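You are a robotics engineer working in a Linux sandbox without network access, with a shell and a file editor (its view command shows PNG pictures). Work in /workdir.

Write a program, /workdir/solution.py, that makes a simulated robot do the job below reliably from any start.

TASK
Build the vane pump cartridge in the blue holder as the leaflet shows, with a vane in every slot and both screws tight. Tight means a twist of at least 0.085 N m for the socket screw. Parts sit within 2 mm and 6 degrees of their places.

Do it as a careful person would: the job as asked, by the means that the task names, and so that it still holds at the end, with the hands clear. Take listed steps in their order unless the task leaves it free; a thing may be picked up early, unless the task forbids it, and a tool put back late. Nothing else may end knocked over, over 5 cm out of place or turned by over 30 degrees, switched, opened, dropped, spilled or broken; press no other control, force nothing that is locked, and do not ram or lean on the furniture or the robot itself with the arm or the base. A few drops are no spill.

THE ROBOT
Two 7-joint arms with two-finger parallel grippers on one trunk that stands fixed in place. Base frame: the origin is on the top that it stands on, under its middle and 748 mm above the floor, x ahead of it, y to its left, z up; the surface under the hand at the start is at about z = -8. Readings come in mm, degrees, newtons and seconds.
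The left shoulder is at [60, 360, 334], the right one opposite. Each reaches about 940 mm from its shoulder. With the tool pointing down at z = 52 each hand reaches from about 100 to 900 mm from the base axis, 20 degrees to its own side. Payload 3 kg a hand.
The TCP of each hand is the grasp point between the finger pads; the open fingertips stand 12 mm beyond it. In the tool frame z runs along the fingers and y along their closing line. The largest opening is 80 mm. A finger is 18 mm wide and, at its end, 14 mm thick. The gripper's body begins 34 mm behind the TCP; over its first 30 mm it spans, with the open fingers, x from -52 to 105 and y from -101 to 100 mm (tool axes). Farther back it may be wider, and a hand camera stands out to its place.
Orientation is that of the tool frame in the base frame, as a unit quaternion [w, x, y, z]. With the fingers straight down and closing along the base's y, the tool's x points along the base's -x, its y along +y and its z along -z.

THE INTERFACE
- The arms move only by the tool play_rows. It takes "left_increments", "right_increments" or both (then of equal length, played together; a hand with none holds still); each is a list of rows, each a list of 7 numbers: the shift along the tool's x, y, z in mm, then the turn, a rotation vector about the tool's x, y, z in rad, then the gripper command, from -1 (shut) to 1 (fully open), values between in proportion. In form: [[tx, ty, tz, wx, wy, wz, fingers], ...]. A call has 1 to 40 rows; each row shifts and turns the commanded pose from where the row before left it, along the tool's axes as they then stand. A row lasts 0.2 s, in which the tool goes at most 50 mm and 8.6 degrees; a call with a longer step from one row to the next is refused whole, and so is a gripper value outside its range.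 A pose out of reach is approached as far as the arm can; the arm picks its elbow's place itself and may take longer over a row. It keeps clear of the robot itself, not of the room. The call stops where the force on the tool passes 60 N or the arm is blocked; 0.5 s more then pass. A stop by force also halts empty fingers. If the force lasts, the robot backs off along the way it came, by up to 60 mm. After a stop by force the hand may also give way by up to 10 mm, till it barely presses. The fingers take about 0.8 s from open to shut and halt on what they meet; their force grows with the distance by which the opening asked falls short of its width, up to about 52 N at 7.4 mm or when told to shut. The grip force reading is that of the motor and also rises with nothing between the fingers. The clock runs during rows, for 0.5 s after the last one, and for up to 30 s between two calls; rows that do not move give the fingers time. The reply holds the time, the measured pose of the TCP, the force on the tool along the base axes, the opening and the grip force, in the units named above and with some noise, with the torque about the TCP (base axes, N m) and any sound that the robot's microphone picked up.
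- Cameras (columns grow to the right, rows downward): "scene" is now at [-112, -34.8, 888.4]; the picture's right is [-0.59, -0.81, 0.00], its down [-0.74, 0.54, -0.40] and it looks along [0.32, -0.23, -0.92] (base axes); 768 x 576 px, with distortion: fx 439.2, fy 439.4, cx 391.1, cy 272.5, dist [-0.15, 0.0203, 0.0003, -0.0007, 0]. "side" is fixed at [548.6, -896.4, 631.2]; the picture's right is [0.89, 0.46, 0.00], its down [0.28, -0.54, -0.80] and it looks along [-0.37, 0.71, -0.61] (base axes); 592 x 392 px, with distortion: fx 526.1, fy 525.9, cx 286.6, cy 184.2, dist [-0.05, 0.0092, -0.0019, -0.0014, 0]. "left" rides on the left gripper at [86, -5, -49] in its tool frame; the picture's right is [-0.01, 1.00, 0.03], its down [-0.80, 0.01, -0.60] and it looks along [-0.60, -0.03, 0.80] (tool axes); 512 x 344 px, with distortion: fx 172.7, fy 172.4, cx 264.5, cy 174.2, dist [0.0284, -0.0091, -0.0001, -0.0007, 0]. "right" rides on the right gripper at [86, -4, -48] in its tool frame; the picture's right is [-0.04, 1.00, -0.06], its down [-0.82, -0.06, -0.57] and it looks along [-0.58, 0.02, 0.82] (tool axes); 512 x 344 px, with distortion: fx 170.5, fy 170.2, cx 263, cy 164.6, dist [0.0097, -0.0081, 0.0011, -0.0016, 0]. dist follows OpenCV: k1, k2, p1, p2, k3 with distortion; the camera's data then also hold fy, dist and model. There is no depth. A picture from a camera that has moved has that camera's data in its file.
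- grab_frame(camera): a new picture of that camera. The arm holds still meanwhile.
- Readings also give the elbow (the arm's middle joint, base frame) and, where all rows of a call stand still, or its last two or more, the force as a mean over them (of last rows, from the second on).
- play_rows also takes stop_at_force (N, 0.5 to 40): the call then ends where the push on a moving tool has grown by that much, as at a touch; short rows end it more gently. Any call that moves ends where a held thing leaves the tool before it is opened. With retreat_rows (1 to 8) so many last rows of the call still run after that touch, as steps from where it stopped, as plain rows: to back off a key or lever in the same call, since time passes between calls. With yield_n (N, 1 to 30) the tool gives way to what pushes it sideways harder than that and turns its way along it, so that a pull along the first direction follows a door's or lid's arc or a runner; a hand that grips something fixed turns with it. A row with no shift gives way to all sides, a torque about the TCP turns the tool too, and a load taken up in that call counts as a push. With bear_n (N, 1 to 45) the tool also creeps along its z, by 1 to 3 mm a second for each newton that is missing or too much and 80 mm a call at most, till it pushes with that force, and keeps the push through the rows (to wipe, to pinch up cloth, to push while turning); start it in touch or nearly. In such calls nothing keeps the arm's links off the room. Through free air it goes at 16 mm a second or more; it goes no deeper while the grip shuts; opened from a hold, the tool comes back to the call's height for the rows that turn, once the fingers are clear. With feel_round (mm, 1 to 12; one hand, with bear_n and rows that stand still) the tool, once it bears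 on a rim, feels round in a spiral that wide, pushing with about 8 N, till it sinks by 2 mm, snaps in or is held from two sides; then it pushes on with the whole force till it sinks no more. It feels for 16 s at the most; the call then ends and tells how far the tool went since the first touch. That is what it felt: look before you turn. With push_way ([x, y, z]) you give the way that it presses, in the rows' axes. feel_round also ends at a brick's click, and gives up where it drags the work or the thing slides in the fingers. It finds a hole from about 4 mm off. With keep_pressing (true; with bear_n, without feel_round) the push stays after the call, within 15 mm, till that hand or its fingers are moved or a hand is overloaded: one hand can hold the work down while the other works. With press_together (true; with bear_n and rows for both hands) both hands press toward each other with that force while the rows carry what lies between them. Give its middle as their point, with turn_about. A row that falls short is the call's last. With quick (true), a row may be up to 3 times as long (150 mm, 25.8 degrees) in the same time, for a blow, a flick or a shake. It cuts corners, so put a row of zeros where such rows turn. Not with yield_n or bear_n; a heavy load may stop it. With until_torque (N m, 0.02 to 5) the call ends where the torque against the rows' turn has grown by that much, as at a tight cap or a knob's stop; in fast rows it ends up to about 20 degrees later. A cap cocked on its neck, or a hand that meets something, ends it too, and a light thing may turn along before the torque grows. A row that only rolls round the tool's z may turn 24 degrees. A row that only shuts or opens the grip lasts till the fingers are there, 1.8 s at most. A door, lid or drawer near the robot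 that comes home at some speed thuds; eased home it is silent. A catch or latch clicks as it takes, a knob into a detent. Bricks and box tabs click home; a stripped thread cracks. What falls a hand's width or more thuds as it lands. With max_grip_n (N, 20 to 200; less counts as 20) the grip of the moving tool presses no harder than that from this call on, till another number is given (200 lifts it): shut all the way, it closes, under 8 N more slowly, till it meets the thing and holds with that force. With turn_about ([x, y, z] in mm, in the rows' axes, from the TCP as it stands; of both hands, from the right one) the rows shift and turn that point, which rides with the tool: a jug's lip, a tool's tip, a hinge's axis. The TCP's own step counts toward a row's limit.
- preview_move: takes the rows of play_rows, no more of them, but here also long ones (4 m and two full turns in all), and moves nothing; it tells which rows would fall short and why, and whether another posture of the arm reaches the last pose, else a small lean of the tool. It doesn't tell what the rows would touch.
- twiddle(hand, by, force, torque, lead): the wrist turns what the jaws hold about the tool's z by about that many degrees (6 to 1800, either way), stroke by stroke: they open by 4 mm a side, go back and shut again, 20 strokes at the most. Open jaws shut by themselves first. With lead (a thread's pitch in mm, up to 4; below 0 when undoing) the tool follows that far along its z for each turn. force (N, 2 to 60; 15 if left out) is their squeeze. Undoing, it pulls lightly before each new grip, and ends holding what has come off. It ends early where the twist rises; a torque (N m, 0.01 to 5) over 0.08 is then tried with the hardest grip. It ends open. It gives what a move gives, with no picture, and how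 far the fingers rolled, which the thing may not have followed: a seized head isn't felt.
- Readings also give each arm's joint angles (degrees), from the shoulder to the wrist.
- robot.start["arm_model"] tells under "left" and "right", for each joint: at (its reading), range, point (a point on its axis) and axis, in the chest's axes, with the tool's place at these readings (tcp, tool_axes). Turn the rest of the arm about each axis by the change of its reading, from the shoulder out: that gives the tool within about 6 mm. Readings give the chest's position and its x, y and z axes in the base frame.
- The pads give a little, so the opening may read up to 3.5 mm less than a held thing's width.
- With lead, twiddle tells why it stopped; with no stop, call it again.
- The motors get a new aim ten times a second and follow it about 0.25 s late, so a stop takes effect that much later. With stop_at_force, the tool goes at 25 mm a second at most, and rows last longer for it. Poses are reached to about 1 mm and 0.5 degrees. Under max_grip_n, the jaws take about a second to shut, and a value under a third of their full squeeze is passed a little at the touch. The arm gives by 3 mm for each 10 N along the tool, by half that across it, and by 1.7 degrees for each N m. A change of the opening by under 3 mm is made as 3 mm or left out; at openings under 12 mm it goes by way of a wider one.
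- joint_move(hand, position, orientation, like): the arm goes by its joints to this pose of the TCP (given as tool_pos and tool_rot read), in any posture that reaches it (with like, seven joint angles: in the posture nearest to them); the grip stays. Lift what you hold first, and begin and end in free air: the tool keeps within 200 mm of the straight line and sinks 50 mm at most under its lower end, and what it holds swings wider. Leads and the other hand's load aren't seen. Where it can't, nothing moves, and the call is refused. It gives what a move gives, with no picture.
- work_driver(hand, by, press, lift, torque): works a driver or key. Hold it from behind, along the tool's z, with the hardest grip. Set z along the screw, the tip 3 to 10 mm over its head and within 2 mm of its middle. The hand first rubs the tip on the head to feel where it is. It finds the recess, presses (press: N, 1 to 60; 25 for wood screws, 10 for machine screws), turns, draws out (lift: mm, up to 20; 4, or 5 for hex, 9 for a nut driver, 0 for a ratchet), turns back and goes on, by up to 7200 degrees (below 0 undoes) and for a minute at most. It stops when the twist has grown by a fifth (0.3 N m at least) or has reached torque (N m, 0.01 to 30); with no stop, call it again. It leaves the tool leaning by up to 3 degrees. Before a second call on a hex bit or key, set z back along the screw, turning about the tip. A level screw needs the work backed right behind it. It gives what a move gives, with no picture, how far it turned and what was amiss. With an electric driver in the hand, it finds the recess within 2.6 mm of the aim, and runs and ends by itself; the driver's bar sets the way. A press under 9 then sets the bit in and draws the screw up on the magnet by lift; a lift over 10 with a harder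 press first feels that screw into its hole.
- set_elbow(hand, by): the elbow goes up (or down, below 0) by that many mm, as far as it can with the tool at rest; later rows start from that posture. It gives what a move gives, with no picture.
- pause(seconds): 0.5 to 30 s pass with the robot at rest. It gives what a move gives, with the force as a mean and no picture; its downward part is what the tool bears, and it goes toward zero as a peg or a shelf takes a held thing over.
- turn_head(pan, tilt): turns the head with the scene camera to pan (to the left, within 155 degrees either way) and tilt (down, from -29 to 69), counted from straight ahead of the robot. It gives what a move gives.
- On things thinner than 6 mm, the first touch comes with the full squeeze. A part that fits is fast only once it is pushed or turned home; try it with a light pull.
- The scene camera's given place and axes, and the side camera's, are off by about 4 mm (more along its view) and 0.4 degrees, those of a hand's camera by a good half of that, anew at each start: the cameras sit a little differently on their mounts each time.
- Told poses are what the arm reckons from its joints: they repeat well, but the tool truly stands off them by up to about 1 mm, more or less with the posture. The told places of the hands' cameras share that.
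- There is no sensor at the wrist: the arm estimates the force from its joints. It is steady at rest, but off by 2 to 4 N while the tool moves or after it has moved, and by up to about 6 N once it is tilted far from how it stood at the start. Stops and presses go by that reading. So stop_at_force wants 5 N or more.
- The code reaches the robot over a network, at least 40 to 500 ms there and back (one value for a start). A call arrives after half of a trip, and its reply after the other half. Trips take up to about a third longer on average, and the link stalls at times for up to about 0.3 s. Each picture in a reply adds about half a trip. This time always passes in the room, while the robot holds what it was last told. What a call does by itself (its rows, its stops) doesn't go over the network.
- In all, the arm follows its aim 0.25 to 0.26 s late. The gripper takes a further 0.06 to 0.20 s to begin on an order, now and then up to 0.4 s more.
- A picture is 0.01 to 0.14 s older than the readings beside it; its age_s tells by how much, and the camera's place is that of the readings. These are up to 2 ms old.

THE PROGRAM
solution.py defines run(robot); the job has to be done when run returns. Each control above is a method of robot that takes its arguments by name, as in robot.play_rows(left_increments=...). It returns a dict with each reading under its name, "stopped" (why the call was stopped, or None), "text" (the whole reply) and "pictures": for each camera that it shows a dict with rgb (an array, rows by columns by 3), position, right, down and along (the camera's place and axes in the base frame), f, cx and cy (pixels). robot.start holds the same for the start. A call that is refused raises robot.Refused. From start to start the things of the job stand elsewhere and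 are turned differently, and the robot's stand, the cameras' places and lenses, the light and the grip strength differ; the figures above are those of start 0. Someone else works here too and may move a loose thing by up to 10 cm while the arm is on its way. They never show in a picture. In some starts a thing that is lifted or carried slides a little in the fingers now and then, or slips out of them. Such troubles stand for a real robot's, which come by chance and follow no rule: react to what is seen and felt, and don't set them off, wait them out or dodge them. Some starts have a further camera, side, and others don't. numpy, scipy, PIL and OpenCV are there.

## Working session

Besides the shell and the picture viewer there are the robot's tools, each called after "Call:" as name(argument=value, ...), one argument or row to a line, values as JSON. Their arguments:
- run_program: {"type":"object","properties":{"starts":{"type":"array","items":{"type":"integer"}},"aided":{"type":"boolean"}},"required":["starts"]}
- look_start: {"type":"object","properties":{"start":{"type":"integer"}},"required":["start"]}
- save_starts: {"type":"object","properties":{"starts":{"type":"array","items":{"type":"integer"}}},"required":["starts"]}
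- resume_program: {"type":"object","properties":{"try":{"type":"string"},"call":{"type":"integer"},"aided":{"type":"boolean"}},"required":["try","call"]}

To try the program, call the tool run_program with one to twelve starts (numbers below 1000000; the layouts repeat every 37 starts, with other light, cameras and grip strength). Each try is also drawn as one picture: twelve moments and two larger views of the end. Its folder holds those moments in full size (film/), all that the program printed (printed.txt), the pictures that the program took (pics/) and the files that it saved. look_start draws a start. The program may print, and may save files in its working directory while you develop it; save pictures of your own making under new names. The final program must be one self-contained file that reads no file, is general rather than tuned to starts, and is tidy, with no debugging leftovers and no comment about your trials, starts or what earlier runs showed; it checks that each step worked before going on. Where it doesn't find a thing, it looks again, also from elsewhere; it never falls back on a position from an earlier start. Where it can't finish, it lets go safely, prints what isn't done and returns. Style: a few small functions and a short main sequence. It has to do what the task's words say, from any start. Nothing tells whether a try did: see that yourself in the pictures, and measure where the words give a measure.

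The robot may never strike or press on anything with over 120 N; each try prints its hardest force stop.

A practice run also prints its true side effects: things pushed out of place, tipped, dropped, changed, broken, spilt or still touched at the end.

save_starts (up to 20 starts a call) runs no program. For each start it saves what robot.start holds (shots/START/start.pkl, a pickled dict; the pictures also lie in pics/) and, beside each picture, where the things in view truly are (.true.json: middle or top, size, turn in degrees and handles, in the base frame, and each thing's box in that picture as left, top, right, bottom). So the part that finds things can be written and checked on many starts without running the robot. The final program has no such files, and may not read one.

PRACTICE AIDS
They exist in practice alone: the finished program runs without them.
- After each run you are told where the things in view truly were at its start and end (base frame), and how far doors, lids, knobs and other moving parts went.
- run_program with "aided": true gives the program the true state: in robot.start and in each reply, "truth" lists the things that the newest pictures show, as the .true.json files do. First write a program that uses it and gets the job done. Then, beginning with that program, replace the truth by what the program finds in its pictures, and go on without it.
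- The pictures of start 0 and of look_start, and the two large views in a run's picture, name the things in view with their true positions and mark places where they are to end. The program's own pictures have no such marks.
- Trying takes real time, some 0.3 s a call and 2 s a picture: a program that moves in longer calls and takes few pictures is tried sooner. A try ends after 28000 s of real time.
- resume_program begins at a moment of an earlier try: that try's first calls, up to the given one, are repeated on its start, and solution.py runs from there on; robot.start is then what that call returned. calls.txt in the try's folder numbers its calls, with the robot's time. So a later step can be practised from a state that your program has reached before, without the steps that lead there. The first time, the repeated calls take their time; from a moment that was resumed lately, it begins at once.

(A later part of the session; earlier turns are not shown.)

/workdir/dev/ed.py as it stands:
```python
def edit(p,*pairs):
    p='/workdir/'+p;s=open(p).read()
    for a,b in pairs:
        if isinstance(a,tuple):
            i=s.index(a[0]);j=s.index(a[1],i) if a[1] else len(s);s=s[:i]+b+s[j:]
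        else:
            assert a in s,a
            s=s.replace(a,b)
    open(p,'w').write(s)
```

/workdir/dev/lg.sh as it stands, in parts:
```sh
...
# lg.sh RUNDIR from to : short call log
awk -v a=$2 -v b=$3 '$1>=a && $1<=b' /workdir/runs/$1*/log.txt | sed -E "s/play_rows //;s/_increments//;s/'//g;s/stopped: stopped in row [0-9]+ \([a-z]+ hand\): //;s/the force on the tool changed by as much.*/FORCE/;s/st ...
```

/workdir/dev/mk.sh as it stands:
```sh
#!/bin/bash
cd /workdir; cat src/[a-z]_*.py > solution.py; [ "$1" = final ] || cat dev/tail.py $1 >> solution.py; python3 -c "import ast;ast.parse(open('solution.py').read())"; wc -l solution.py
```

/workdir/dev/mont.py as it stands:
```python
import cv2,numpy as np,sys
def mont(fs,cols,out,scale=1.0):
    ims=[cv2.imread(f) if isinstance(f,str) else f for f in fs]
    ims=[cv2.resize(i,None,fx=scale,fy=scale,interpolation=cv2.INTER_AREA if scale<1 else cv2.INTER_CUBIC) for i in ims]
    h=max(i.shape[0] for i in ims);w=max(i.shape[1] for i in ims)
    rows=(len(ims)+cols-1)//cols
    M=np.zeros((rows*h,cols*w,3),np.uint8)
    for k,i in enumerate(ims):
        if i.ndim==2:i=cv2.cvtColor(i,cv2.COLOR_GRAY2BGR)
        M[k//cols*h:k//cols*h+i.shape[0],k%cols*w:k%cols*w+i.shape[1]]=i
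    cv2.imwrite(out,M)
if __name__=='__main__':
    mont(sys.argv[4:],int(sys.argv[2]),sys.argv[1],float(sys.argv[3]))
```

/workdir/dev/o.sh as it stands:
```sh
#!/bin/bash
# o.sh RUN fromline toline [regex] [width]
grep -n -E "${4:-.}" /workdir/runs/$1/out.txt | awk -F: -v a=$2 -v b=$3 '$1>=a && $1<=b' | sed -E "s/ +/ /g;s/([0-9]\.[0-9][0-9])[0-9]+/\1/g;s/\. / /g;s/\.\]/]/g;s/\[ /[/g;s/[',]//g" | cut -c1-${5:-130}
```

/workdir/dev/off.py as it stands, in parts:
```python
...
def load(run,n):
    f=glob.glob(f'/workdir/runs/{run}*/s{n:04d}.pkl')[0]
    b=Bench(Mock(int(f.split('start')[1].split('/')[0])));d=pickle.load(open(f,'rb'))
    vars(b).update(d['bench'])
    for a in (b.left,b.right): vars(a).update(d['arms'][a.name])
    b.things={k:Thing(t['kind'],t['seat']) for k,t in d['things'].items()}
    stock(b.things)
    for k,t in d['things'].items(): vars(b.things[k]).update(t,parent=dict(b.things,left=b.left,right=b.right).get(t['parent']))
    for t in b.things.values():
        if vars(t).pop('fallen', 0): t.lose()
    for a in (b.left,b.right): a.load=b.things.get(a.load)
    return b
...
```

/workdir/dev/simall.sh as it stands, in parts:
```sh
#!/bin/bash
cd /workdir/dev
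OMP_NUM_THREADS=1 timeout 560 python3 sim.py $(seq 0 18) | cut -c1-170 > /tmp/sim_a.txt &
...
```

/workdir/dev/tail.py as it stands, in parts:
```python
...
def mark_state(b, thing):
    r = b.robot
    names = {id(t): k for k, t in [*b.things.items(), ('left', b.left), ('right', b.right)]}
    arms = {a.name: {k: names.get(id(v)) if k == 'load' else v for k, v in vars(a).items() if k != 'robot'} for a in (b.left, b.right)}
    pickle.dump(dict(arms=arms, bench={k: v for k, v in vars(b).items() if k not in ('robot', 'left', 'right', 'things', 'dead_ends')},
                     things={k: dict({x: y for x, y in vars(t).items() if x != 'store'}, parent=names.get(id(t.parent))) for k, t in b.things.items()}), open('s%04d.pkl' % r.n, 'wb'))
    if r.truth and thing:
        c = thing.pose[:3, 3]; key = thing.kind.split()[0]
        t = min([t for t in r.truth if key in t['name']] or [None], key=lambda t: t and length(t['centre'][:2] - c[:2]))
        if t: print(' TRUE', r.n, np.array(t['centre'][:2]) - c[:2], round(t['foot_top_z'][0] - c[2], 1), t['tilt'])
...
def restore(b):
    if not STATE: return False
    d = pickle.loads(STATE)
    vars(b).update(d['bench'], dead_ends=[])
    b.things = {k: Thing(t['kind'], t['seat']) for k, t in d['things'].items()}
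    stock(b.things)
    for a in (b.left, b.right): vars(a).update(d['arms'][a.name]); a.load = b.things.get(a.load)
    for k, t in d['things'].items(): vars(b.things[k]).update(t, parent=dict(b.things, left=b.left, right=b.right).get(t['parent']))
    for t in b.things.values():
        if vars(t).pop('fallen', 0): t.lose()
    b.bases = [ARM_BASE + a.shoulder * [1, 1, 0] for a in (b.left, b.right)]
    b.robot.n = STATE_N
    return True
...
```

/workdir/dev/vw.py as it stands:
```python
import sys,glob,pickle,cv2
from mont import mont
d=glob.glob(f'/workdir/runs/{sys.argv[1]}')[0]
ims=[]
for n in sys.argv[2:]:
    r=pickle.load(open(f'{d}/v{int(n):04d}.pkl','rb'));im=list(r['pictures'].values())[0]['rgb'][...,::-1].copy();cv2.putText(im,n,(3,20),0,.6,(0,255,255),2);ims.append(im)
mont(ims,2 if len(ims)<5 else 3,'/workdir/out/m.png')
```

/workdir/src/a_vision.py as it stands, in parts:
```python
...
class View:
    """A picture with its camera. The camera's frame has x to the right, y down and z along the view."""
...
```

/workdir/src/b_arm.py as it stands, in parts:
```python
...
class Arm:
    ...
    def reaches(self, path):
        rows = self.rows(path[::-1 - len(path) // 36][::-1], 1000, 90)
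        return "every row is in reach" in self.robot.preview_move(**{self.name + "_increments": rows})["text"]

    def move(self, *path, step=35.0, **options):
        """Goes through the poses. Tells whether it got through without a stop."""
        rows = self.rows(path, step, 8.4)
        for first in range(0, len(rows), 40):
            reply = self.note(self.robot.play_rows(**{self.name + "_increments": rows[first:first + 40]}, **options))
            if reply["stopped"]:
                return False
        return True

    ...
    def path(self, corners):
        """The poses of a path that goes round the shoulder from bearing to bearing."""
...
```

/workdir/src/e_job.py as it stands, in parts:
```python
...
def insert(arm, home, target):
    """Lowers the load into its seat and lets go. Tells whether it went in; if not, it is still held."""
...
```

Call:
run_program(
  starts=[12,33,22,3,8,17,4,21,28,30,32,34],
  aided=true,
)

```text
start 12: the program ran to its end; ended at 50 s after 33 calls; force stops 0; side effects: none; picture: runs/041_start12/film.png
truly, at the start (base frame, mm): notched port plate middle [153.0, 0.0, 2.0], turned 59.0 degrees; slotted rotor middle [201.0, -268.0, 7.0], turned -31.0 degrees; cam ring middle [-86.0, -77.0, 7.0], turned 135.0 degrees; hubbed pressure plate middle [136.0, -162.0, 8.0], turned 86.0 degrees; vane middle [412.0, -282.0, 12.0], turned -124.0 degrees; vane middle [442.0, -302.0, 12.0], turned -124.0 degrees; vane middle [471.0, -323.0, 12.0], turned -124.0 degrees; vane middle [501.0, -343.0, 12.0], turned -124.0 degrees; vane middle [432.0, -252.0, 12.0], turned -124.0 degrees; vane middle [462.0, -273.0, 12.0], turned -124.0 degrees; vane middle [492.0, -293.0, 12.0], turned -124.0 degrees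; vane middle [521.0, -313.0, 12.0], turned -124.0 degrees; dowel pin middle [475.0, -78.0, 23.0], turned 156.0 degrees; dowel pin middle [489.0, -109.0, 23.0], turned 11.0 degrees; socket screw middle [502.0, -141.0, 26.0], turned -59.0 degrees; socket screw middle [516.0, -172.0, 26.0], turned 47.0 degrees
truly, at the end (base frame, mm): notched port plate middle [153.0, 0.0, 2.0], turned 59.0 degrees; slotted rotor middle [201.0, -268.0, 7.0], turned -31.0 degrees; cam ring middle [-86.0, -77.0, 7.0], turned 135.0 degrees; hubbed pressure plate middle [136.0, -162.0, 8.0], turned 86.0 degrees; vane middle [412.0, -282.0, 12.0], turned -124.0 degrees; vane middle [442.0, -302.0, 12.0], turned -124.0 degrees; vane middle [471.0, -323.0, 12.0], turned -124.0 degrees; vane middle [501.0, -343.0, 12.0], turned -124.0 degrees; vane middle [432.0, -252.0, 12.0], turned -124.0 degrees; vane middle [462.0, -273.0, 12.0], turned -124.0 degrees; vane middle [492.0, -293.0, 12.0], turned -124.0 degrees; vane middle [521.0, -313.0, 12.0], turned -124.0 degrees; dowel pin middle [475.0, -78.0, 23.0], turned 156.0 degrees; dowel pin middle [489.0, -109.0, 23.0], turned 11.0 degrees; socket screw middle [502.0, -141.0, 26.0], turned -59.0 degrees; socket screw middle [516.0, -172.0, 26.0], turned 47.0 degrees

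start 33: the program ran to its end; ended at 88 s after 42 calls; force stops 0; side effects: none; picture: runs/041_start33/film.png
truly, at the start (base frame, mm): notched port plate middle [163.0, 99.0, 5.0], turned -6.0 degrees; slotted rotor middle [100.0, -14.0, 10.0], turned 18.0 degrees; cam ring middle [-57.0, -96.0, 10.0], turned 131.0 degrees; hubbed pressure plate middle [287.0, -24.0, 11.0], turned 102.0 degrees; vane middle [235.0, -324.0, 15.0], turned -126.0 degrees; vane middle [256.0, -295.0, 15.0], turned 58.0 degrees; vane middle [285.0, -316.0, 15.0], turned -126.0 degrees; vane middle [314.0, -337.0, 15.0], turned -126.0 degrees; vane middle [344.0, -359.0, 15.0], turned -126.0 degrees; dowel pin middle [348.0, -123.0, 26.0], turned -116.0 degrees; dowel pin middle [374.0, -145.0, 26.0], turned -37.0 degrees; socket screw middle [400.0, -167.0, 29.0], turned -47.0 degrees; socket screw middle [426.0, -188.0, 29.0], turned -117.0 degrees; leaflet middle [433.0, 107.0, 137.0], turned -51.0 degrees; t-handle hex key middle [462.0, -218.0, 45.0], turned 50.0 degrees; pin block middle [403.0, -169.0, 12.0], turned -39.0 degrees
truly, at the end (base frame, mm): notched port plate middle [163.0, 99.0, 5.0], turned -6.0 degrees; slotted rotor middle [100.0, -14.0, 10.0], turned 18.0 degrees; cam ring middle [-57.0, -96.0, 10.0], turned 131.0 degrees; hubbed pressure plate middle [287.0, -24.0, 11.0], turned 102.0 degrees; vane middle [235.0, -324.0, 15.0], turned -126.0 degrees; vane middle [264.0, -346.0, 15.0], turned -128.0 degrees; vane middle [293.0, -367.0, 15.0], turned -126.0 degrees; vane middle [322.0, -388.0, 15.0], turned -126.0 degrees; vane middle [256.0, -295.0, 15.0], turned 58.0 degrees; vane middle [285.0, -316.0, 15.0], turned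 -126.0 degrees; vane middle [314.0, -337.0, 15.0], turned -126.0 degrees; vane middle [344.0, -359.0, 15.0], turned -126.0 degrees; dowel pin middle [348.0, -123.0, 26.0], turned -116.0 degrees; dowel pin middle [374.0, -145.0, 26.0], turned -37.0 degrees; socket screw middle [400.0, -167.0, 29.0], turned -47.0 degrees; socket screw middle [426.0, -188.0, 29.0], turned -117.0 degrees

start 22: the program ran to its end; ended at 116 s after 58 calls; force stops 0; side effects: none; picture: runs/041_start22/film.png
truly, at the start (base frame, mm): notched port plate middle [158.0, -28.0, 5.0], turned -69.0 degrees; slotted rotor middle [163.0, 131.0, 10.0], turned 118.0 degrees; cam ring middle [346.0, -163.0, 10.0], turned 75.0 degrees; hubbed pressure plate middle [298.0, -29.0, 11.0], turned -164.0 degrees; vane middle [224.0, -400.0, 15.0], turned -171.0 degrees; vane middle [230.0, -435.0, 15.0], turned -171.0 degrees; vane middle [236.0, -471.0, 15.0], turned -171.0 degrees; vane middle [242.0, -506.0, 15.0], turned -171.0 degrees; vane middle [260.0, -394.0, 15.0], turned -171.0 degrees; vane middle [266.0, -430.0, 15.0], turned 10.0 degrees; vane middle [271.0, -465.0, 15.0], turned -171.0 degrees; vane middle [277.0, -501.0, 15.0], turned -171.0 degrees; dowel pin middle [422.0, -328.0, 26.0], turned 134.0 degrees; dowel pin middle [408.0, -359.0, 26.0], turned 65.0 degrees; socket screw middle [394.0, -390.0, 28.0], turned -146.0 degrees; socket screw middle [380.0, -421.0, 28.0], turned -73.0 degrees
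truly, at the end (base frame, mm): notched port plate middle [158.0, -28.0, 5.0], turned -69.0 degrees; slotted rotor middle [163.0, 131.0, 10.0], turned 118.0 degrees; cam ring middle [346.0, -163.0, 10.0], turned 75.0 degrees; hubbed pressure plate middle [298.0, -29.0, 11.0], turned -164.0 degrees; vane middle [224.0, -400.0, 15.0], turned -171.0 degrees; vane middle [236.0, -471.0, 15.0], turned -171.0 degrees; vane middle [242.0, -506.0, 15.0], turned -171.0 degrees; vane middle [260.0, -394.0, 15.0], turned -171.0 degrees; vane middle [266.0, -430.0, 15.0], turned 10.0 degrees; vane middle [271.0, -465.0, 15.0], turned -171.0 degrees; vane middle [277.0, -501.0, 15.0], turned -171.0 degrees; dowel pin middle [422.0, -328.0, 26.0], turned 134.0 degrees; dowel pin middle [408.0, -359.0, 26.0], turned 65.0 degrees; socket screw middle [394.0, -390.0, 28.0], turned -146.0 degrees; socket screw middle [380.0, -421.0, 28.0], turned -73.0 degrees; vane block middle [251.0, -450.0, 5.0], turned -81.0 degrees

start 3: the program ran to its end; ended at 54 s after 33 calls; force stops 0; side effects: none; picture: runs/041_start3/film.png
truly, at the start (base frame, mm): notched port plate middle [204.0, -241.0, 5.0], turned -173.0 degrees; slotted rotor middle [154.0, 117.0, 10.0], turned 0.0 degrees; cam ring middle [148.0, -41.0, 10.0], turned -98.0 degrees; hubbed pressure plate middle [30.0, 171.0, 11.0], turned -151.0 degrees; vane middle [281.0, -256.0, 15.0], turned -171.0 degrees; vane middle [287.0, -292.0, 15.0], turned -171.0 degrees; vane middle [292.0, -328.0, 15.0], turned -171.0 degrees; vane middle [298.0, -363.0, 15.0], turned -171.0 degrees; vane middle [316.0, -251.0, 15.0], turned -171.0 degrees; vane middle [322.0, -286.0, 15.0], turned -171.0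 degrees; vane middle [328.0, -322.0, 15.0], turned -171.0 degrees; vane middle [333.0, -357.0, 15.0], turned -171.0 degrees; dowel pin middle [418.0, -168.0, 26.0], turned -57.0 degrees; dowel pin middle [442.0, -192.0, 26.0], turned -60.0 degrees; socket screw middle [466.0, -216.0, 29.0], turned 30.0 degrees; socket screw middle [491.0, -240.0, 29.0], turned -171.0 degrees
truly, at the end (base frame, mm): notched port plate middle [204.0, -241.0, 5.0], turned -173.0 degrees; slotted rotor middle [154.0, 117.0, 10.0], turned 0.0 degrees; cam ring middle [148.0, -41.0, 10.0], turned -98.0 degrees; hubbed pressure plate middle [30.0, 171.0, 11.0], turned -151.0 degrees; vane middle [281.0, -256.0, 15.0], turned -171.0 degrees; vane middle [287.0, -292.0, 15.0], turned -171.0 degrees; vane middle [292.0, -328.0, 15.0], turned -171.0 degrees; vane middle [298.0, -363.0, 15.0], turned -171.0 degrees; vane middle [316.0, -251.0, 15.0], turned -171.0 degrees; vane middle [322.0, -286.0, 15.0], turned -171.0 degrees; vane middle [328.0, -322.0, 15.0], turned -171.0 degrees; vane middle [333.0, -357.0, 15.0], turned -171.0 degrees; dowel pin middle [418.0, -168.0, 26.0], turned -57.0 degrees; dowel pin middle [442.0, -192.0, 26.0], turned -60.0 degrees; socket screw middle [466.0, -216.0, 29.0], turned 30.0 degrees; socket screw middle [491.0, -240.0, 29.0], turned -171.0 degrees

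start 8: the program ran to its end; ended at 60 s after 33 calls; force stops 0; side effects: none; picture: runs/041_start8/film.png
truly, at the start (base frame, mm): notched port plate middle [381.0, 264.0, -2.0], turned -24.0 degrees; slotted rotor middle [420.0, 149.0, 2.0], turned -93.0 degrees; cam ring middle [287.0, 347.0, 3.0], turned -178.0 degrees; hubbed pressure plate middle [232.0, 146.0, 4.0], turned -5.0 degrees; vane middle [183.0, -76.0, 7.0], turned 179.0 degrees; vane middle [181.0, -112.0, 7.0], turned 176.0 degrees; vane middle [179.0, -147.0, 7.0], turned 176.0 degrees; vane middle [176.0, -183.0, 7.0], turned 176.0 degrees; vane middle [219.0, -78.0, 7.0], turned 176.0 degrees; vane middle [217.0, -114.0, 7.0], turned 176.0 degrees; vane middle [215.0, -150.0, 7.0], turned 176.0 degrees; vane middle [212.0, -186.0, 7.0], turned 176.0 degrees; dowel pin middle [310.0, -178.0, 19.0], turned 17.0 degrees; dowel pin middle [334.0, -202.0, 19.0], turned -97.0 degrees; socket screw middle [357.0, -227.0, 21.0], turned 114.0 degrees; socket screw middle [381.0, -251.0, 21.0], turned -45.0 degrees
truly, at the end (base frame, mm): notched port plate middle [381.0, 264.0, -2.0], turned -24.0 degrees; slotted rotor middle [420.0, 149.0, 2.0], turned -93.0 degrees; cam ring middle [287.0, 347.0, 3.0], turned -178.0 degrees; hubbed pressure plate middle [232.0, 146.0, 4.0], turned -5.0 degrees; vane middle [183.0, -76.0, 7.0], turned 179.0 degrees; vane middle [181.0, -112.0, 7.0], turned 176.0 degrees; vane middle [179.0, -147.0, 7.0], turned 176.0 degrees; vane middle [176.0, -183.0, 7.0], turned 176.0 degrees; vane middle [219.0, -78.0, 7.0], turned 176.0 degrees; vane middle [217.0, -114.0, 7.0], turned 176.0 degrees; vane middle [215.0, -150.0, 7.0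], turned 176.0 degrees; vane middle [212.0, -186.0, 7.0], turned 176.0 degrees; dowel pin middle [310.0, -178.0, 19.0], turned 17.0 degrees; dowel pin middle [334.0, -202.0, 19.0], turned -97.0 degrees; socket screw middle [357.0, -227.0, 21.0], turned 114.0 degrees; socket screw middle [381.0, -251.0, 21.0], turned -45.0 degrees

start 17: the program ran to its end; ended at 58 s after 33 calls; force stops 0; side effects: none; picture: runs/041_start17/film.png
truly, at the start (base frame, mm): notched port plate middle [165.0, 54.0, 4.0], turned 61.0 degrees; slotted rotor middle [6.0, 150.0, 8.0], turned -105.0 degrees; cam ring middle [126.0, 182.0, 9.0], turned -170.0 degrees; hubbed pressure plate middle [286.0, 29.0, 10.0], turned 70.0 degrees; vane middle [84.0, -212.0, 13.0], turned -110.0 degrees; vane middle [118.0, -224.0, 13.0], turned -110.0 degrees; vane middle [152.0, -236.0, 13.0], turned -110.0 degrees; vane middle [186.0, -248.0, 13.0], turned -110.0 degrees; vane middle [96.0, -178.0, 13.0], turned 73.0 degrees; vane middle [130.0, -190.0, 13.0], turned -110.0 degrees; vane middle [164.0, -202.0, 13.0], turned -110.0 degrees; vane middle [198.0, -214.0, 13.0], turned -110.0 degrees; dowel pin middle [362.0, -56.0, 25.0], turned 174.0 degrees; dowel pin middle [373.0, -88.0, 25.0], turned -67.0 degrees; socket screw middle [384.0, -120.0, 27.0], turned -58.0 degrees; socket screw middle [395.0, -153.0, 27.0], turned -133.0 degrees
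truly, at the end (base frame, mm): notched port plate middle [165.0, 54.0, 4.0], turned 61.0 degrees; slotted rotor middle [6.0, 150.0, 8.0], turned -105.0 degrees; cam ring middle [126.0, 182.0, 9.0], turned -170.0 degrees; hubbed pressure plate middle [286.0, 29.0, 10.0], turned 70.0 degrees; vane middle [84.0, -212.0, 13.0], turned -110.0 degrees; vane middle [118.0, -224.0, 13.0], turned -110.0 degrees; vane middle [152.0, -236.0, 13.0], turned -110.0 degrees; vane middle [186.0, -248.0, 13.0], turned -110.0 degrees; vane middle [96.0, -178.0, 13.0], turned 73.0 degrees; vane middle [130.0, -190.0, 13.0], turned -110.0 degrees; vane middle [164.0, -202.0, 13.0], turned -110.0 degrees; vane middle [198.0, -214.0, 13.0], turned -110.0 degrees; dowel pin middle [362.0, -56.0, 25.0], turned 174.0 degrees; dowel pin middle [373.0, -88.0, 25.0], turned -67.0 degrees; socket screw middle [384.0, -120.0, 27.0], turned -58.0 degrees; socket screw middle [395.0, -153.0, 27.0], turned -133.0 degrees

start 4: the program ran to its end; ended at 63 s after 33 calls; force stops 0; side effects: none; picture: runs/041_start4/film.png
truly, at the start (base frame, mm): notched port plate middle [328.0, 255.0, 4.0], turned 94.0 degrees; slotted rotor middle [99.0, 24.0, 8.0], turned 44.0 degrees; cam ring middle [183.0, 115.0, 9.0], turned 4.0 degrees; hubbed pressure plate middle [352.0, -40.0, 10.0], turned -68.0 degrees; vane middle [147.0, -159.0, 13.0], turned -180.0 degrees; vane middle [147.0, -195.0, 13.0], turned -180.0 degrees; vane middle [148.0, -231.0, 13.0], turned 0.0 degrees; vane middle [148.0, -267.0, 13.0], turned -180.0 degrees; vane middle [183.0, -195.0, 13.0], turned -180.0 degrees; vane middle [184.0, -231.0, 13.0], turned -180.0 degrees; dowel pin middle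 [385.0, -129.0, 25.0], turned 105.0 degrees; socket screw middle [352.0, -188.0, 27.0], turned -100.0 degrees; socket screw middle [336.0, -218.0, 27.0], turned 127.0 degrees; leaflet middle [558.0, 73.0, 136.0], turned -77.0 degrees; marking blue bottle middle [668.0, -468.0, 74.0], turned -69.0 degrees; t-handle hex key middle [313.0, -258.0, 44.0], turned -29.0 degrees
truly, at the end (base frame, mm): notched port plate middle [328.0, 255.0, 4.0], turned 94.0 degrees; slotted rotor middle [99.0, 24.0, 8.0], turned 44.0 degrees; cam ring middle [183.0, 115.0, 9.0], turned 4.0 degrees; hubbed pressure plate middle [352.0, -40.0, 10.0], turned -68.0 degrees; vane middle [147.0, -159.0, 13.0], turned -180.0 degrees; vane middle [147.0, -195.0, 13.0], turned -180.0 degrees; vane middle [148.0, -231.0, 13.0], turned 0.0 degrees; vane middle [148.0, -267.0, 13.0], turned -180.0 degrees; vane middle [183.0, -195.0, 13.0], turned -180.0 degrees; vane middle [184.0, -231.0, 13.0], turned -180.0 degrees; vane middle [184.0, -267.0, 13.0], turned -2.0 degrees; dowel pin middle [369.0, -158.0, 25.0], turned -77.0 degrees; socket screw middle [352.0, -188.0, 27.0], turned -100.0 degrees; socket screw middle [336.0, -218.0, 27.0], turned 127.0 degrees; pin block middle [350.0, -192.0, 10.0], turned -119.0 degrees; vane block middle [165.0, -213.0, 4.0], turned -90.0 degrees

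start 21: the program ran to its end; ended at 53 s after 33 calls; force stops 0; side effects: none; picture: runs/041_start21/film.png
truly, at the start (base frame, mm): notched port plate middle [213.0, 133.0, -1.0], turned -138.0 degrees; slotted rotor middle [91.0, -62.0, 3.0], turned -161.0 degrees; cam ring middle [359.0, 272.0, 4.0], turned -73.0 degrees; hubbed pressure plate middle [430.0, 59.0, 5.0], turned -58.0 degrees; dowel pin middle [402.0, -80.0, 20.0], turned 162.0 degrees; dowel pin middle [401.0, -114.0, 20.0], turned 174.0 degrees; socket screw middle [399.0, -148.0, 22.0], turned 149.0 degrees; socket screw middle [397.0, -182.0, 22.0], turned -69.0 degrees; t-handle hex key middle [394.0, -228.0, 39.0], turned -3.0 degrees; leaflet middle [637.0, -18.0, 116.0], turned -80.0 degrees; pin block middle [398.0, -152.0, 5.0], turned -93.0 degrees; vane block middle [240.0, -209.0, -1.0], turned -91.0 degrees
truly, at the end (base frame, mm): notched port plate middle [213.0, 133.0, -1.0], turned -138.0 degrees; slotted rotor middle [91.0, -62.0, 3.0], turned -161.0 degrees; cam ring middle [359.0, 272.0, 4.0], turned -73.0 degrees; hubbed pressure plate middle [430.0, 59.0, 5.0], turned -58.0 degrees; vane middle [223.0, -155.0, 8.0], turned 179.0 degrees; vane middle [223.0, -191.0, 8.0], turned 179.0 degrees; vane middle [259.0, -155.0, 8.0], turned 179.0 degrees; vane middle [259.0, -191.0, 8.0], turned 179.0 degrees; vane middle [258.0, -227.0, 8.0], turned 180.0 degrees; vane middle [257.0, -263.0, 8.0], turned 180.0 degrees; dowel pin middle [402.0, -80.0, 20.0], turned 162.0 degrees; dowel pin middle [401.0, -114.0, 20.0], turned 174.0 degrees; socket screw middle [399.0, -148.0, 22.0], turned 149.0 degrees; socket screw middle [397.0, -182.0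, 22.0], turned -69.0 degrees; pin block middle [398.0, -152.0, 5.0], turned -93.0 degrees; vane block middle [240.0, -209.0, -1.0], turned -91.0 degrees

start 28: the program ran to its end; ended at 51 s after 33 calls; force stops 0; side effects: none; picture: runs/041_start28/film.png
truly, at the start (base frame, mm): notched port plate middle [404.0, -259.0, 6.0], turned -110.0 degrees; slotted rotor middle [133.0, 87.0, 11.0], turned 18.0 degrees; cam ring middle [164.0, -39.0, 11.0], turned 76.0 degrees; hubbed pressure plate middle [377.0, -92.0, 12.0], turned 78.0 degrees; vane middle [195.0, -255.0, 16.0], turned -165.0 degrees; dowel pin middle [272.0, -309.0, 27.0], turned -103.0 degrees; dowel pin middle [291.0, -338.0, 27.0], turned 17.0 degrees; socket screw middle [309.0, -367.0, 29.0], turned 163.0 degrees; socket screw middle [327.0, -396.0, 29.0], turned 157.0 degrees; t-handle hex key middle [351.0, -435.0, 46.0], turned 32.0 degrees; leaflet middle [558.0, -215.0, 132.0], turned -98.0 degrees; pin block middle [311.0, -371.0, 12.0], turned -58.0 degrees; vane block middle [164.0, -208.0, 6.0], turned -75.0 degrees
truly, at the end (base frame, mm): notched port plate middle [404.0, -259.0, 6.0], turned -110.0 degrees; slotted rotor middle [133.0, 87.0, 11.0], turned 18.0 degrees; cam ring middle [164.0, -39.0, 11.0], turned 76.0 degrees; hubbed pressure plate middle [377.0, -92.0, 12.0], turned 78.0 degrees; vane middle [132.0, -160.0, 16.0], turned -165.0 degrees; vane middle [142.0, -195.0, 16.0], turned -165.0 degrees; vane middle [151.0, -230.0, 16.0], turned -165.0 degrees; vane middle [161.0, -265.0, 16.0], turned -165.0 degrees; vane middle [167.0, -151.0, 16.0], turned -165.0 degrees; vane middle [176.0, -186.0, 16.0], turned 16.0 degrees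; vane middle [186.0, -220.0, 16.0], turned -165.0 degrees; vane middle [195.0, -255.0, 16.0], turned -165.0 degrees; dowel pin middle [272.0, -309.0, 27.0], turned -103.0 degrees; dowel pin middle [291.0, -338.0, 27.0], turned 17.0 degrees; socket screw middle [309.0, -367.0, 29.0], turned 163.0 degrees; socket screw middle [327.0, -396.0, 29.0], turned 157.0 degrees

start 30: the program ran to its end; ended at 50 s after 33 calls; force stops 0; side effects: none; picture: runs/041_start30/film.png
truly, at the start (base frame, mm): notched port plate middle [327.0, 122.0, -1.0], turned -28.0 degrees; slotted rotor middle [203.0, 20.0, 4.0], turned -103.0 degrees; cam ring middle [391.0, -77.0, 4.0], turned 111.0 degrees; hubbed pressure plate middle [80.0, 201.0, 5.0], turned -147.0 degrees; vane middle [113.0, -129.0, 9.0], turned 153.0 degrees; vane middle [97.0, -162.0, 9.0], turned 153.0 degrees; vane middle [80.0, -194.0, 9.0], turned 153.0 degrees; vane middle [64.0, -226.0, 9.0], turned 153.0 degrees; vane middle [145.0, -146.0, 9.0], turned 153.0 degrees; vane middle [129.0, -178.0, 9.0], turned 153.0 degrees; vane middle [112.0, -210.0, 9.0], turned 153.0 degrees; vane middle [96.0, -242.0, 9.0], turned 153.0 degrees; dowel pin middle [339.0, -226.0, 20.0], turned -26.0 degrees; dowel pin middle [328.0, -258.0, 20.0], turned 173.0 degrees; socket screw middle [316.0, -290.0, 22.0], turned 44.0 degrees; socket screw middle [305.0, -322.0, 22.0], turned 1.0 degrees
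truly, at the end (base frame, mm): notched port plate middle [327.0, 122.0, -1.0], turned -28.0 degrees; slotted rotor middle [203.0, 20.0, 4.0], turned -103.0 degrees; cam ring middle [391.0, -77.0, 4.0], turned 111.0 degrees; hubbed pressure plate middle [80.0, 201.0, 5.0], turned -147.0 degrees; vane middle [113.0, -129.0, 9.0], turned 153.0 degrees; vane middle [97.0, -162.0, 9.0], turned 153.0 degrees; vane middle [80.0, -194.0, 9.0], turned 153.0 degrees; vane middle [64.0, -226.0, 9.0], turned 153.0 degrees; vane middle [145.0, -146.0, 9.0], turned 153.0 degrees; vane middle [129.0, -178.0, 9.0], turned 153.0 degrees; vane middle [112.0, -210.0, 9.0], turned 153.0 degrees; vane middle [96.0, -242.0, 9.0], turned 153.0 degrees; dowel pin middle [339.0, -226.0, 20.0], turned -26.0 degrees; dowel pin middle [328.0, -258.0, 20.0], turned 173.0 degrees; socket screw middle [316.0, -290.0, 22.0], turned 44.0 degrees; socket screw middle [305.0, -322.0, 22.0], turned 1.0 degrees

start 32: the program ran to its end; ended at 52 s after 34 calls; force stops 0; side effects: none; picture: runs/041_start32/film.png
truly, at the start (base frame, mm): notched port plate middle [216.0, -257.0, -2.0], turned -157.0 degrees; slotted rotor middle [128.0, -94.0, 3.0], turned -28.0 degrees; cam ring middle [400.0, -29.0, 3.0], turned -48.0 degrees; hubbed pressure plate middle [319.0, -40.0, 4.0], turned 116.0 degrees; vane middle [282.0, -412.0, 8.0], turned -125.0 degrees; vane middle [311.0, -432.0, 8.0], turned -125.0 degrees; vane middle [341.0, -453.0, 8.0], turned 54.0 degrees; vane middle [371.0, -473.0, 8.0], turned -121.0 degrees; vane middle [302.0, -382.0, 8.0], turned -125.0 degrees; vane middle [332.0, -403.0, 8.0], turned -125.0 degrees; vane middle [361.0, -423.0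, 8.0], turned -125.0 degrees; vane middle [391.0, -444.0, 8.0], turned -125.0 degrees; dowel pin middle [429.0, -166.0, 19.0], turned -11.0 degrees; dowel pin middle [444.0, -197.0, 19.0], turned -108.0 degrees; socket screw middle [458.0, -228.0, 21.0], turned -67.0 degrees; socket screw middle [473.0, -258.0, 21.0], turned 55.0 degrees
truly, at the end (base frame, mm): notched port plate middle [216.0, -257.0, -2.0], turned -157.0 degrees; slotted rotor middle [128.0, -94.0, 3.0], turned -28.0 degrees; cam ring middle [400.0, -29.0, 3.0], turned -48.0 degrees; hubbed pressure plate middle [319.0, -40.0, 4.0], turned 116.0 degrees; vane middle [282.0, -412.0, 8.0], turned -125.0 degrees; vane middle [311.0, -432.0, 8.0], turned -125.0 degrees; vane middle [341.0, -453.0, 8.0], turned 54.0 degrees; vane middle [371.0, -473.0, 8.0], turned -121.0 degrees; vane middle [302.0, -382.0, 8.0], turned -125.0 degrees; vane middle [332.0, -403.0, 8.0], turned -125.0 degrees; vane middle [361.0, -423.0, 8.0], turned -125.0 degrees; vane middle [391.0, -444.0, 8.0], turned -125.0 degrees; dowel pin middle [429.0, -166.0, 19.0], turned -11.0 degrees; dowel pin middle [444.0, -197.0, 19.0], turned -108.0 degrees; socket screw middle [458.0, -228.0, 21.0], turned -67.0 degrees; socket screw middle [473.0, -258.0, 21.0], turned 55.0 degrees

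start 34: the program ran to its end; ended at 100 s after 49 calls; force stops 0; side effects: none; picture: runs/041_start34/film.png
truly, at the start (base frame, mm): notched port plate middle [263.0, -403.0, 4.0], turned 20.0 degrees; slotted rotor middle [138.0, -201.0, 9.0], turned -141.0 degrees; cam ring middle [165.0, -102.0, 9.0], turned 169.0 degrees; hubbed pressure plate middle [241.0, -262.0, 10.0], turned -1.0 degrees; vane middle [367.0, -310.0, 14.0], turned -158.0 degrees; vane middle [380.0, -344.0, 14.0], turned -158.0 degrees; vane middle [394.0, -377.0, 14.0], turned -154.0 degrees; vane middle [407.0, -410.0, 14.0], turned -158.0 degrees; vane middle [400.0, -297.0, 14.0], turned -158.0 degrees; vane middle [414.0, -330.0, 14.0], turned -158.0 degrees; vane middle [427.0, -364.0, 14.0], turned 25.0 degrees; vane middle [441.0, -397.0, 14.0], turned -158.0 degrees; dowel pin middle [452.0, -247.0, 25.0], turned 116.0 degrees; dowel pin middle [486.0, -252.0, 25.0], turned 91.0 degrees; socket screw middle [519.0, -256.0, 27.0], turned 35.0 degrees; socket screw middle [553.0, -261.0, 27.0], turned -29.0 degrees
truly, at the end (base frame, mm): notched port plate middle [263.0, -403.0, 4.0], turned 20.0 degrees; slotted rotor middle [138.0, -201.0, 9.0], turned -141.0 degrees; cam ring middle [165.0, -102.0, 9.0], turned 169.0 degrees; hubbed pressure plate middle [241.0, -262.0, 10.0], turned -1.0 degrees; vane middle [367.0, -310.0, 14.0], turned -158.0 degrees; vane middle [380.0, -344.0, 14.0], turned -158.0 degrees; vane middle [394.0, -377.0, 14.0], turned -154.0 degrees; vane middle [407.0, -410.0, 14.0], turned -158.0 degrees; vane middle [400.0, -297.0, 14.0], turned -158.0 degrees; vane middle [414.0, -330.0, 14.0], turned -158.0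 degrees; vane middle [427.0, -364.0, 14.0], turned 25.0 degrees; vane middle [441.0, -397.0, 14.0], turned -158.0 degrees; dowel pin middle [452.0, -247.0, 25.0], turned 116.0 degrees; dowel pin middle [486.0, -252.0, 25.0], turned 91.0 degrees; socket screw middle [519.0, -256.0, 27.0], turned 35.0 degrees; socket screw middle [553.0, -261.0, 27.0], turned -29.0 degrees
```

```bash
cd /workdir && tail -2 runs/041_start12/out.txt | cut -c1-200; python3 - <<'E'
import sys; sys.path.insert(0,'/workdir/dev')
from ed import edit
edit('dev/tail.py',("bench={k: v for k, v in vars(b).items()","bench={k: {x: y for x, y in vars(v).items() if x != 'mask'} if k == 'first_view' else v for k, v in vars(b).items()"),
("    vars(b).update(d['bench'], dead_ends=[])\n","    vars(b).update(d['bench'], dead_ends=[], first_view=View.__new__(View)); vars(b.first_view).update(d['bench']['first_view'])\n"))
edit('dev/off.py',("    vars(b).update(d['bench'])\n","    vars(b).update(d['bench'],first_view=View.__new__(View));vars(b.first_view).update(d['bench'].get('first_view',{}))\n"))
E
dev/mk.sh dev/x1.py; df -h /workdir | tail -1
```

```text
EXC mark_state:1646 < _run:1687 < run:1636 PicklingError("Can't pickle <class '<run_path>.View'>: import of module '<run_path>' failed")
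calls 33 cpu 8
1712 solution.py
/dev/vda        252G  5.3G   76G   7% /
```

Call:
run_program(
  starts=[12],
  aided=true,
)

```text
start 12: the program ran to its end; ended at 522 s after 292 calls; force stops 0; side effects: none; picture: runs/042_start12/film.png
truly, at the start (base frame, mm): notched port plate middle [153.0, 0.0, 2.0], turned 59.0 degrees; slotted rotor middle [201.0, -268.0, 7.0], turned -31.0 degrees; cam ring middle [-86.0, -77.0, 7.0], turned 135.0 degrees; hubbed pressure plate middle [136.0, -162.0, 8.0], turned 86.0 degrees; vane middle [412.0, -282.0, 12.0], turned -124.0 degrees; vane middle [442.0, -302.0, 12.0], turned -124.0 degrees; vane middle [471.0, -323.0, 12.0], turned -124.0 degrees; vane middle [501.0, -343.0, 12.0], turned -124.0 degrees; vane middle [432.0, -252.0, 12.0], turned -124.0 degrees; vane middle [462.0, -273.0, 12.0], turned -124.0 degrees; vane middle [492.0, -293.0, 12.0], turned -124.0 degrees; vane middle [521.0, -313.0, 12.0], turned -124.0 degrees; dowel pin middle [475.0, -78.0, 23.0], turned 156.0 degrees; dowel pin middle [489.0, -109.0, 23.0], turned 11.0 degrees; socket screw middle [502.0, -141.0, 26.0], turned -59.0 degrees; socket screw middle [516.0, -172.0, 26.0], turned 47.0 degrees
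truly, at the end (base frame, mm): notched port plate middle [309.0, -152.0, 14.0], turned -39.0 degrees; slotted rotor middle [309.0, -152.0, 33.0], turned -38.0 degrees; cam ring middle [-86.0, -77.0, 7.0], turned 135.0 degrees; hubbed pressure plate middle [136.0, -162.0, 8.0], turned 86.0 degrees; vane middle [412.0, -282.0, 12.0], turned -124.0 degrees; vane middle [442.0, -302.0, 12.0], turned -124.0 degrees; vane middle [471.0, -323.0, 12.0], turned -124.0 degrees; vane middle [501.0, -343.0, 12.0], turned -124.0 degrees; vane middle [432.0, -252.0, 12.0], turned -124.0 degrees; vane middle [462.0, -273.0, 12.0], turned -124.0 degrees; vane middle [492.0, -293.0, 12.0], turned -124.0 degrees; vane middle [521.0, -313.0, 12.0], turned -124.0 degrees; dowel pin middle [335.0, -150.0, 30.0], turned 59.0 degrees; dowel pin middle [469.0, -213.0, -2.0], turned 21.0 degrees; socket screw middle [502.0, -141.0, 26.0], turned -59.0 degrees; socket screw middle [516.0, -172.0, 26.0], turned 47.0 degrees
```

```bash
cd /workdir && dev/o.sh 042_start12 30 200 'trouble|FALLEN|plan|meet|taken|HARD|GIVE|EXC|leads|trust' 130 | head -40
```

```text
31: trust 1.84
32:FALLEN lying dowel 121 [469 -213 0 -70] sq err [0 -0 0] 90
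33:plan lying dowel inf False
34:plan lying dowel inf False
35:trouble: no hand can take the lying dowel
36: leads (466 -208 0.19)
38: trust 1.88
39:FALLEN lying dowel 140 [469 -213 0 -70] sq err [0 -0 0] 90
40:plan lying dowel inf False
41:plan lying dowel inf False
42:trouble: no hand can take the lying dowel
43: leads (466 -208 0.21) (206 -270 0.13)
45: trust 1.83
46:FALLEN lying dowel 159 [469 -213 0 -71] sq err [0 0 0] 90
47:plan lying dowel inf False
48:plan lying dowel inf False
49:trouble: no hand can take the lying dowel
51: leads (466 -208 0.21)
53: trust 1.84
54:FALLEN lying dowel 180 [469 -213 0 -71] sq err [0 -0 0] 90
55:plan lying dowel inf False
56:plan lying dowel inf False
57:trouble: no hand can take the lying dowel
58:GIVEUP dowel 2
59:plan rotor 5.5 (left False [0.0 0.0 -150.0 0.0])
61:plan rotor 4.4 (left False [0.0 0.0 -120.0 0.0])
70:plan cam ring inf False
71:plan cam ring 15.7 (right True [3.0 -6.0 120.0 -25.0])
72:plan cam ring 14.2 (right True [2.0 -7.0 105.0 -25.0])
73:plan cam ring 15.2 (right True [2.0 -4.0 120.0 -16.0])
74:plan cam ring 18.5 (right True [5.0 -5.0 -45.0 42.0])
75:plan cam ring 19.8 (right True [-0.0 -7.0 90.0 -25.0])
76:plan cam ring 19.9 (right True [5.0 -5.0 135.0 -25.0])
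77:plan cam ring 20.3 (right True [2.0 -7.0 -75.0 50.0])
78:plan cam ring 20.3 (right True [4.0 -6.0 -60.0 50.0])
79:plan cam ring 21.4 (right True [4.0 -6.0 -60.0 42.0])
80:plan cam ring 21.2 (right True [2.0 -7.0 -75.0 42.0])
81:plan cam ring 21.9 (right True [5.0 -5.0 -45.0 50.0])
82:plan cam ring 24.4 (right True [-0.0 -5.0 90.0 -16.0])
83:plan cam ring inf False
```

```bash
cd /workdir; ls runs/042_start12/s*.pkl | sed 's/.*\///' | tr '\n' ' '; echo; awk '$1>215' runs/042_start12/log.txt | sed -E "s/'//g;s/_increments//;s/play_rows//;s/ +/ /g;s/\{(left|right) hand would fall short: .?row [0-9, ]*//;s/; (another|no clear).*//;s/\{every row.*/ok/;s/\(1 is at the shoulder\)//" | cut -c1-135 | grep -v "left" | head -48; python3 dev/vw.py 042_start12 121 140
```

```text
s0033.pkl s0059.pkl s0088.pkl s0103.pkl s0121.pkl s0140.pkl s0159.pkl s0180.pkl s0211.pkl s0252.pkl s0292.pkl 
216 322.1 {right: 7} [379.3, -300.6, 399.1] [0.7, 0.9, 1.1] 79.7 [1.5, -43.3, 7.2, 147.2, 5.0, 76.2, 5.5] {} 
217 None preview_move {right: 28} ok
218 328.3 {right: 28} [-0.4, -693.2, 200.1] [0.9, 0.6, 1.3] 79.7 [-38.7, -52.9, -68.4, 160.6, -56.9, 62.0, -49.4] {} 
219 330.3 set_elbow {hand: right, by: 200} [-0.1, -693.1, 200.0] [1.0, -0.6, 0.3] 79.7 [-86.6, -24.6, -15.7, 165.2, -10.0, 39.3, -83.2]
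220 334.3 joint_move {hand: right, position: [23.43388268994463, -566.9096281325637, 130.0], orientation: [5.914589856893348e-17, 0.258
221 None preview_move {right: 34} (row 14: joint 5, 6 at its end ; short by 41.0 mm and 14.0 degrees
222 None preview_move {right: 34} (row 26: joint 1, 5 at its end ; short by 31.0 mm and 16.0 degrees
223 None preview_move {right: 26} (row 2: the arm would meet the robots body; short by 46.0 mm and 6.0 degrees
224 None preview_move {right: 32} (row 21: joint 5, 6 at its end ; short by 17.0 mm and 12.0 degrees
225 None preview_move {right: 35} (row 24: joint 1, 5 at its end ; short by 4.0 mm and 2.0 degrees
226 None preview_move {right: 35} (row 11: joint 5, 6 at its end ; short by 4.0 mm and 3.0 degrees
227 None preview_move {right: 25} (row 7: joint 5, 6 at its end ; short by 29.0 mm and 16.0 degrees
228 None preview_move {right: 33} (row 27: the arm would meet the robots body; short by 45.0 mm and 14.0 degrees
229 None preview_move {right: 24} (row 12: joint 5, 6 at its end ; short by 21.0 mm and 12.0 degrees
230 None preview_move {right: 33} (row 28: joint 1, 5 at its end ; short by 27.0 mm and 14.0 degrees
231 None preview_move {right: 24} (row 2: joint 5, 6 at its end ; short by 1.0 mm and 6.0 degrees
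232 None preview_move {right: 31} (row 4: joint 5, 6 at its end ; short by 7.0 mm and 16.0 degrees
233 None preview_move {right: 33} (row 27: joint 1, 5 at its end ; short by 13.0 mm and 6.0 degrees
234 None preview_move {right: 35} (row 28: joint 1, 5, 6 at its end ; short by 20.0 mm and 10.0 degrees
235 None preview_move {right: 35} (row 5: joint 5, 6 at its end ; short by 14.0 mm and 8.0 degrees
236 None preview_move {right: 26} (row 18: joint 1, 5 at its end ; short by 31.0 mm and 16.0 degrees
237 None preview_move {right: 33} (row 11: joint 5, 6 at its end ; short by 7.0 mm and 4.0 degrees
238 None preview_move {right: 20} (row 1: the arm would meet the robots body; short by 14.0 mm and 10.0 degrees
239 None preview_move {right: 30} (row 25: joint 1, 5 at its end ; short by 40.0 mm and 4.0 degrees
240 None preview_move {right: 23} (row 17: joint 1, 5, 6 at its end ; short by 32.0 mm and 14.0 degrees
241 None preview_move {right: 22} (row 16: joint 1, 5 at its end ; short by 53.0 mm and 15.0 degrees
242 None preview_move {right: 24} (row 5: joint 3, 5 at its end ; short by 33.0 mm and 10.0 degrees
243 None preview_move {right: 28} (row 19: joint 1, 6 at its end ; short by 29.0 mm and 8.0 degrees
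244 None preview_move {right: 22} (row 9: joint 5, 6 at its end ; short by 25.0 mm and 7.0 degrees
245 None preview_move {right: 21} (row 9: joint 5, 6 at its end ; short by 9.0 mm and 2.0 degrees
246 None preview_move {right: 26} (row 20: joint 1 at its end ; short by 65.0 mm and 16.0 degrees
247 None preview_move {right: 23} (row 10: joint 5, 6, 7 at its end ; short by 32.0 mm and 6.0 degrees
248 None preview_move {right: 31} (row 9: joint 5, 6 at its end ; short by 21.0 mm and 12.0 degrees
249 None preview_move {right: 32} (row 1: the arm would meet the robots body; short by 14.0 mm and 2.0 degrees
250 None preview_move {right: 33} (row 5: joint 5, 6 at its end ; short by 10.0 mm and 8.0 degrees
251 None preview_move {right: 35} (row 14: joint 5, 6 at its end ; short by 31.0 mm and 9.0 degrees
252 None preview_move {right: 32} (row 26: joint 1, 5 at its end ; short by 27.0 mm and 12.0 degrees
253 None preview_move {right: 3} ok
254 412.8 {right: 3} [23.1, -567.3, 130.1] [1.0, -0.3, 1.7] 71.8 [-6.1, 21.3, -108.4, 163.8, -136.7, -30.3, 55.4] {} 
255 416.9 joint_move {hand: right, position: [0.8596195932436927, -694.9346360241507, 200.0], orientation: [6.099933241728101e-17, 0.08
256 None preview_move {right: 28} ok
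257 423.1 {right: 28} [380.1, -300.0, 398.9] [0.1, -0.2, 1.5] 71.8 [-54.2, -66.7, 43.6, 143.8, 39.2, 94.1, -30.2] {} 
258 425.0 set_elbow {hand: right, by: 200} [380.4, -300.4, 399.2] [-0.2, 0.5, 0.4] 71.8 [-0.8, -43.5, 9.1, 147.2, 6.4, 76.0, 4.3] {righ
259 426.8 {right: 6} [329.2, -330.5, 620.7] [1.0, -0.6, -0.1] 71.8 [-1.7, -42.8, 3.9, 113.3, 2.8, 109.2, 2.1] {} 
260 427.8 turn_head {pan: 0, tilt: 69} [329.4, -330.4, 620.2] [1.0, -0.2, 0.4] 71.8 [-1.7, -42.6, 3.9, 113.2, 2.8, 109.3, 2.1] {} 
261 None grab_frame {camera: scene} {taken: } 
262 433.4 {right: 7} [379.3, -299.5, 399.1] [0.2, -0.2, 1.3] 71.8 [0.0, -43.2, 8.5, 147.0, 6.0, 76.4, 4.8] {} 
263 None preview_move {right: 28} ok
```

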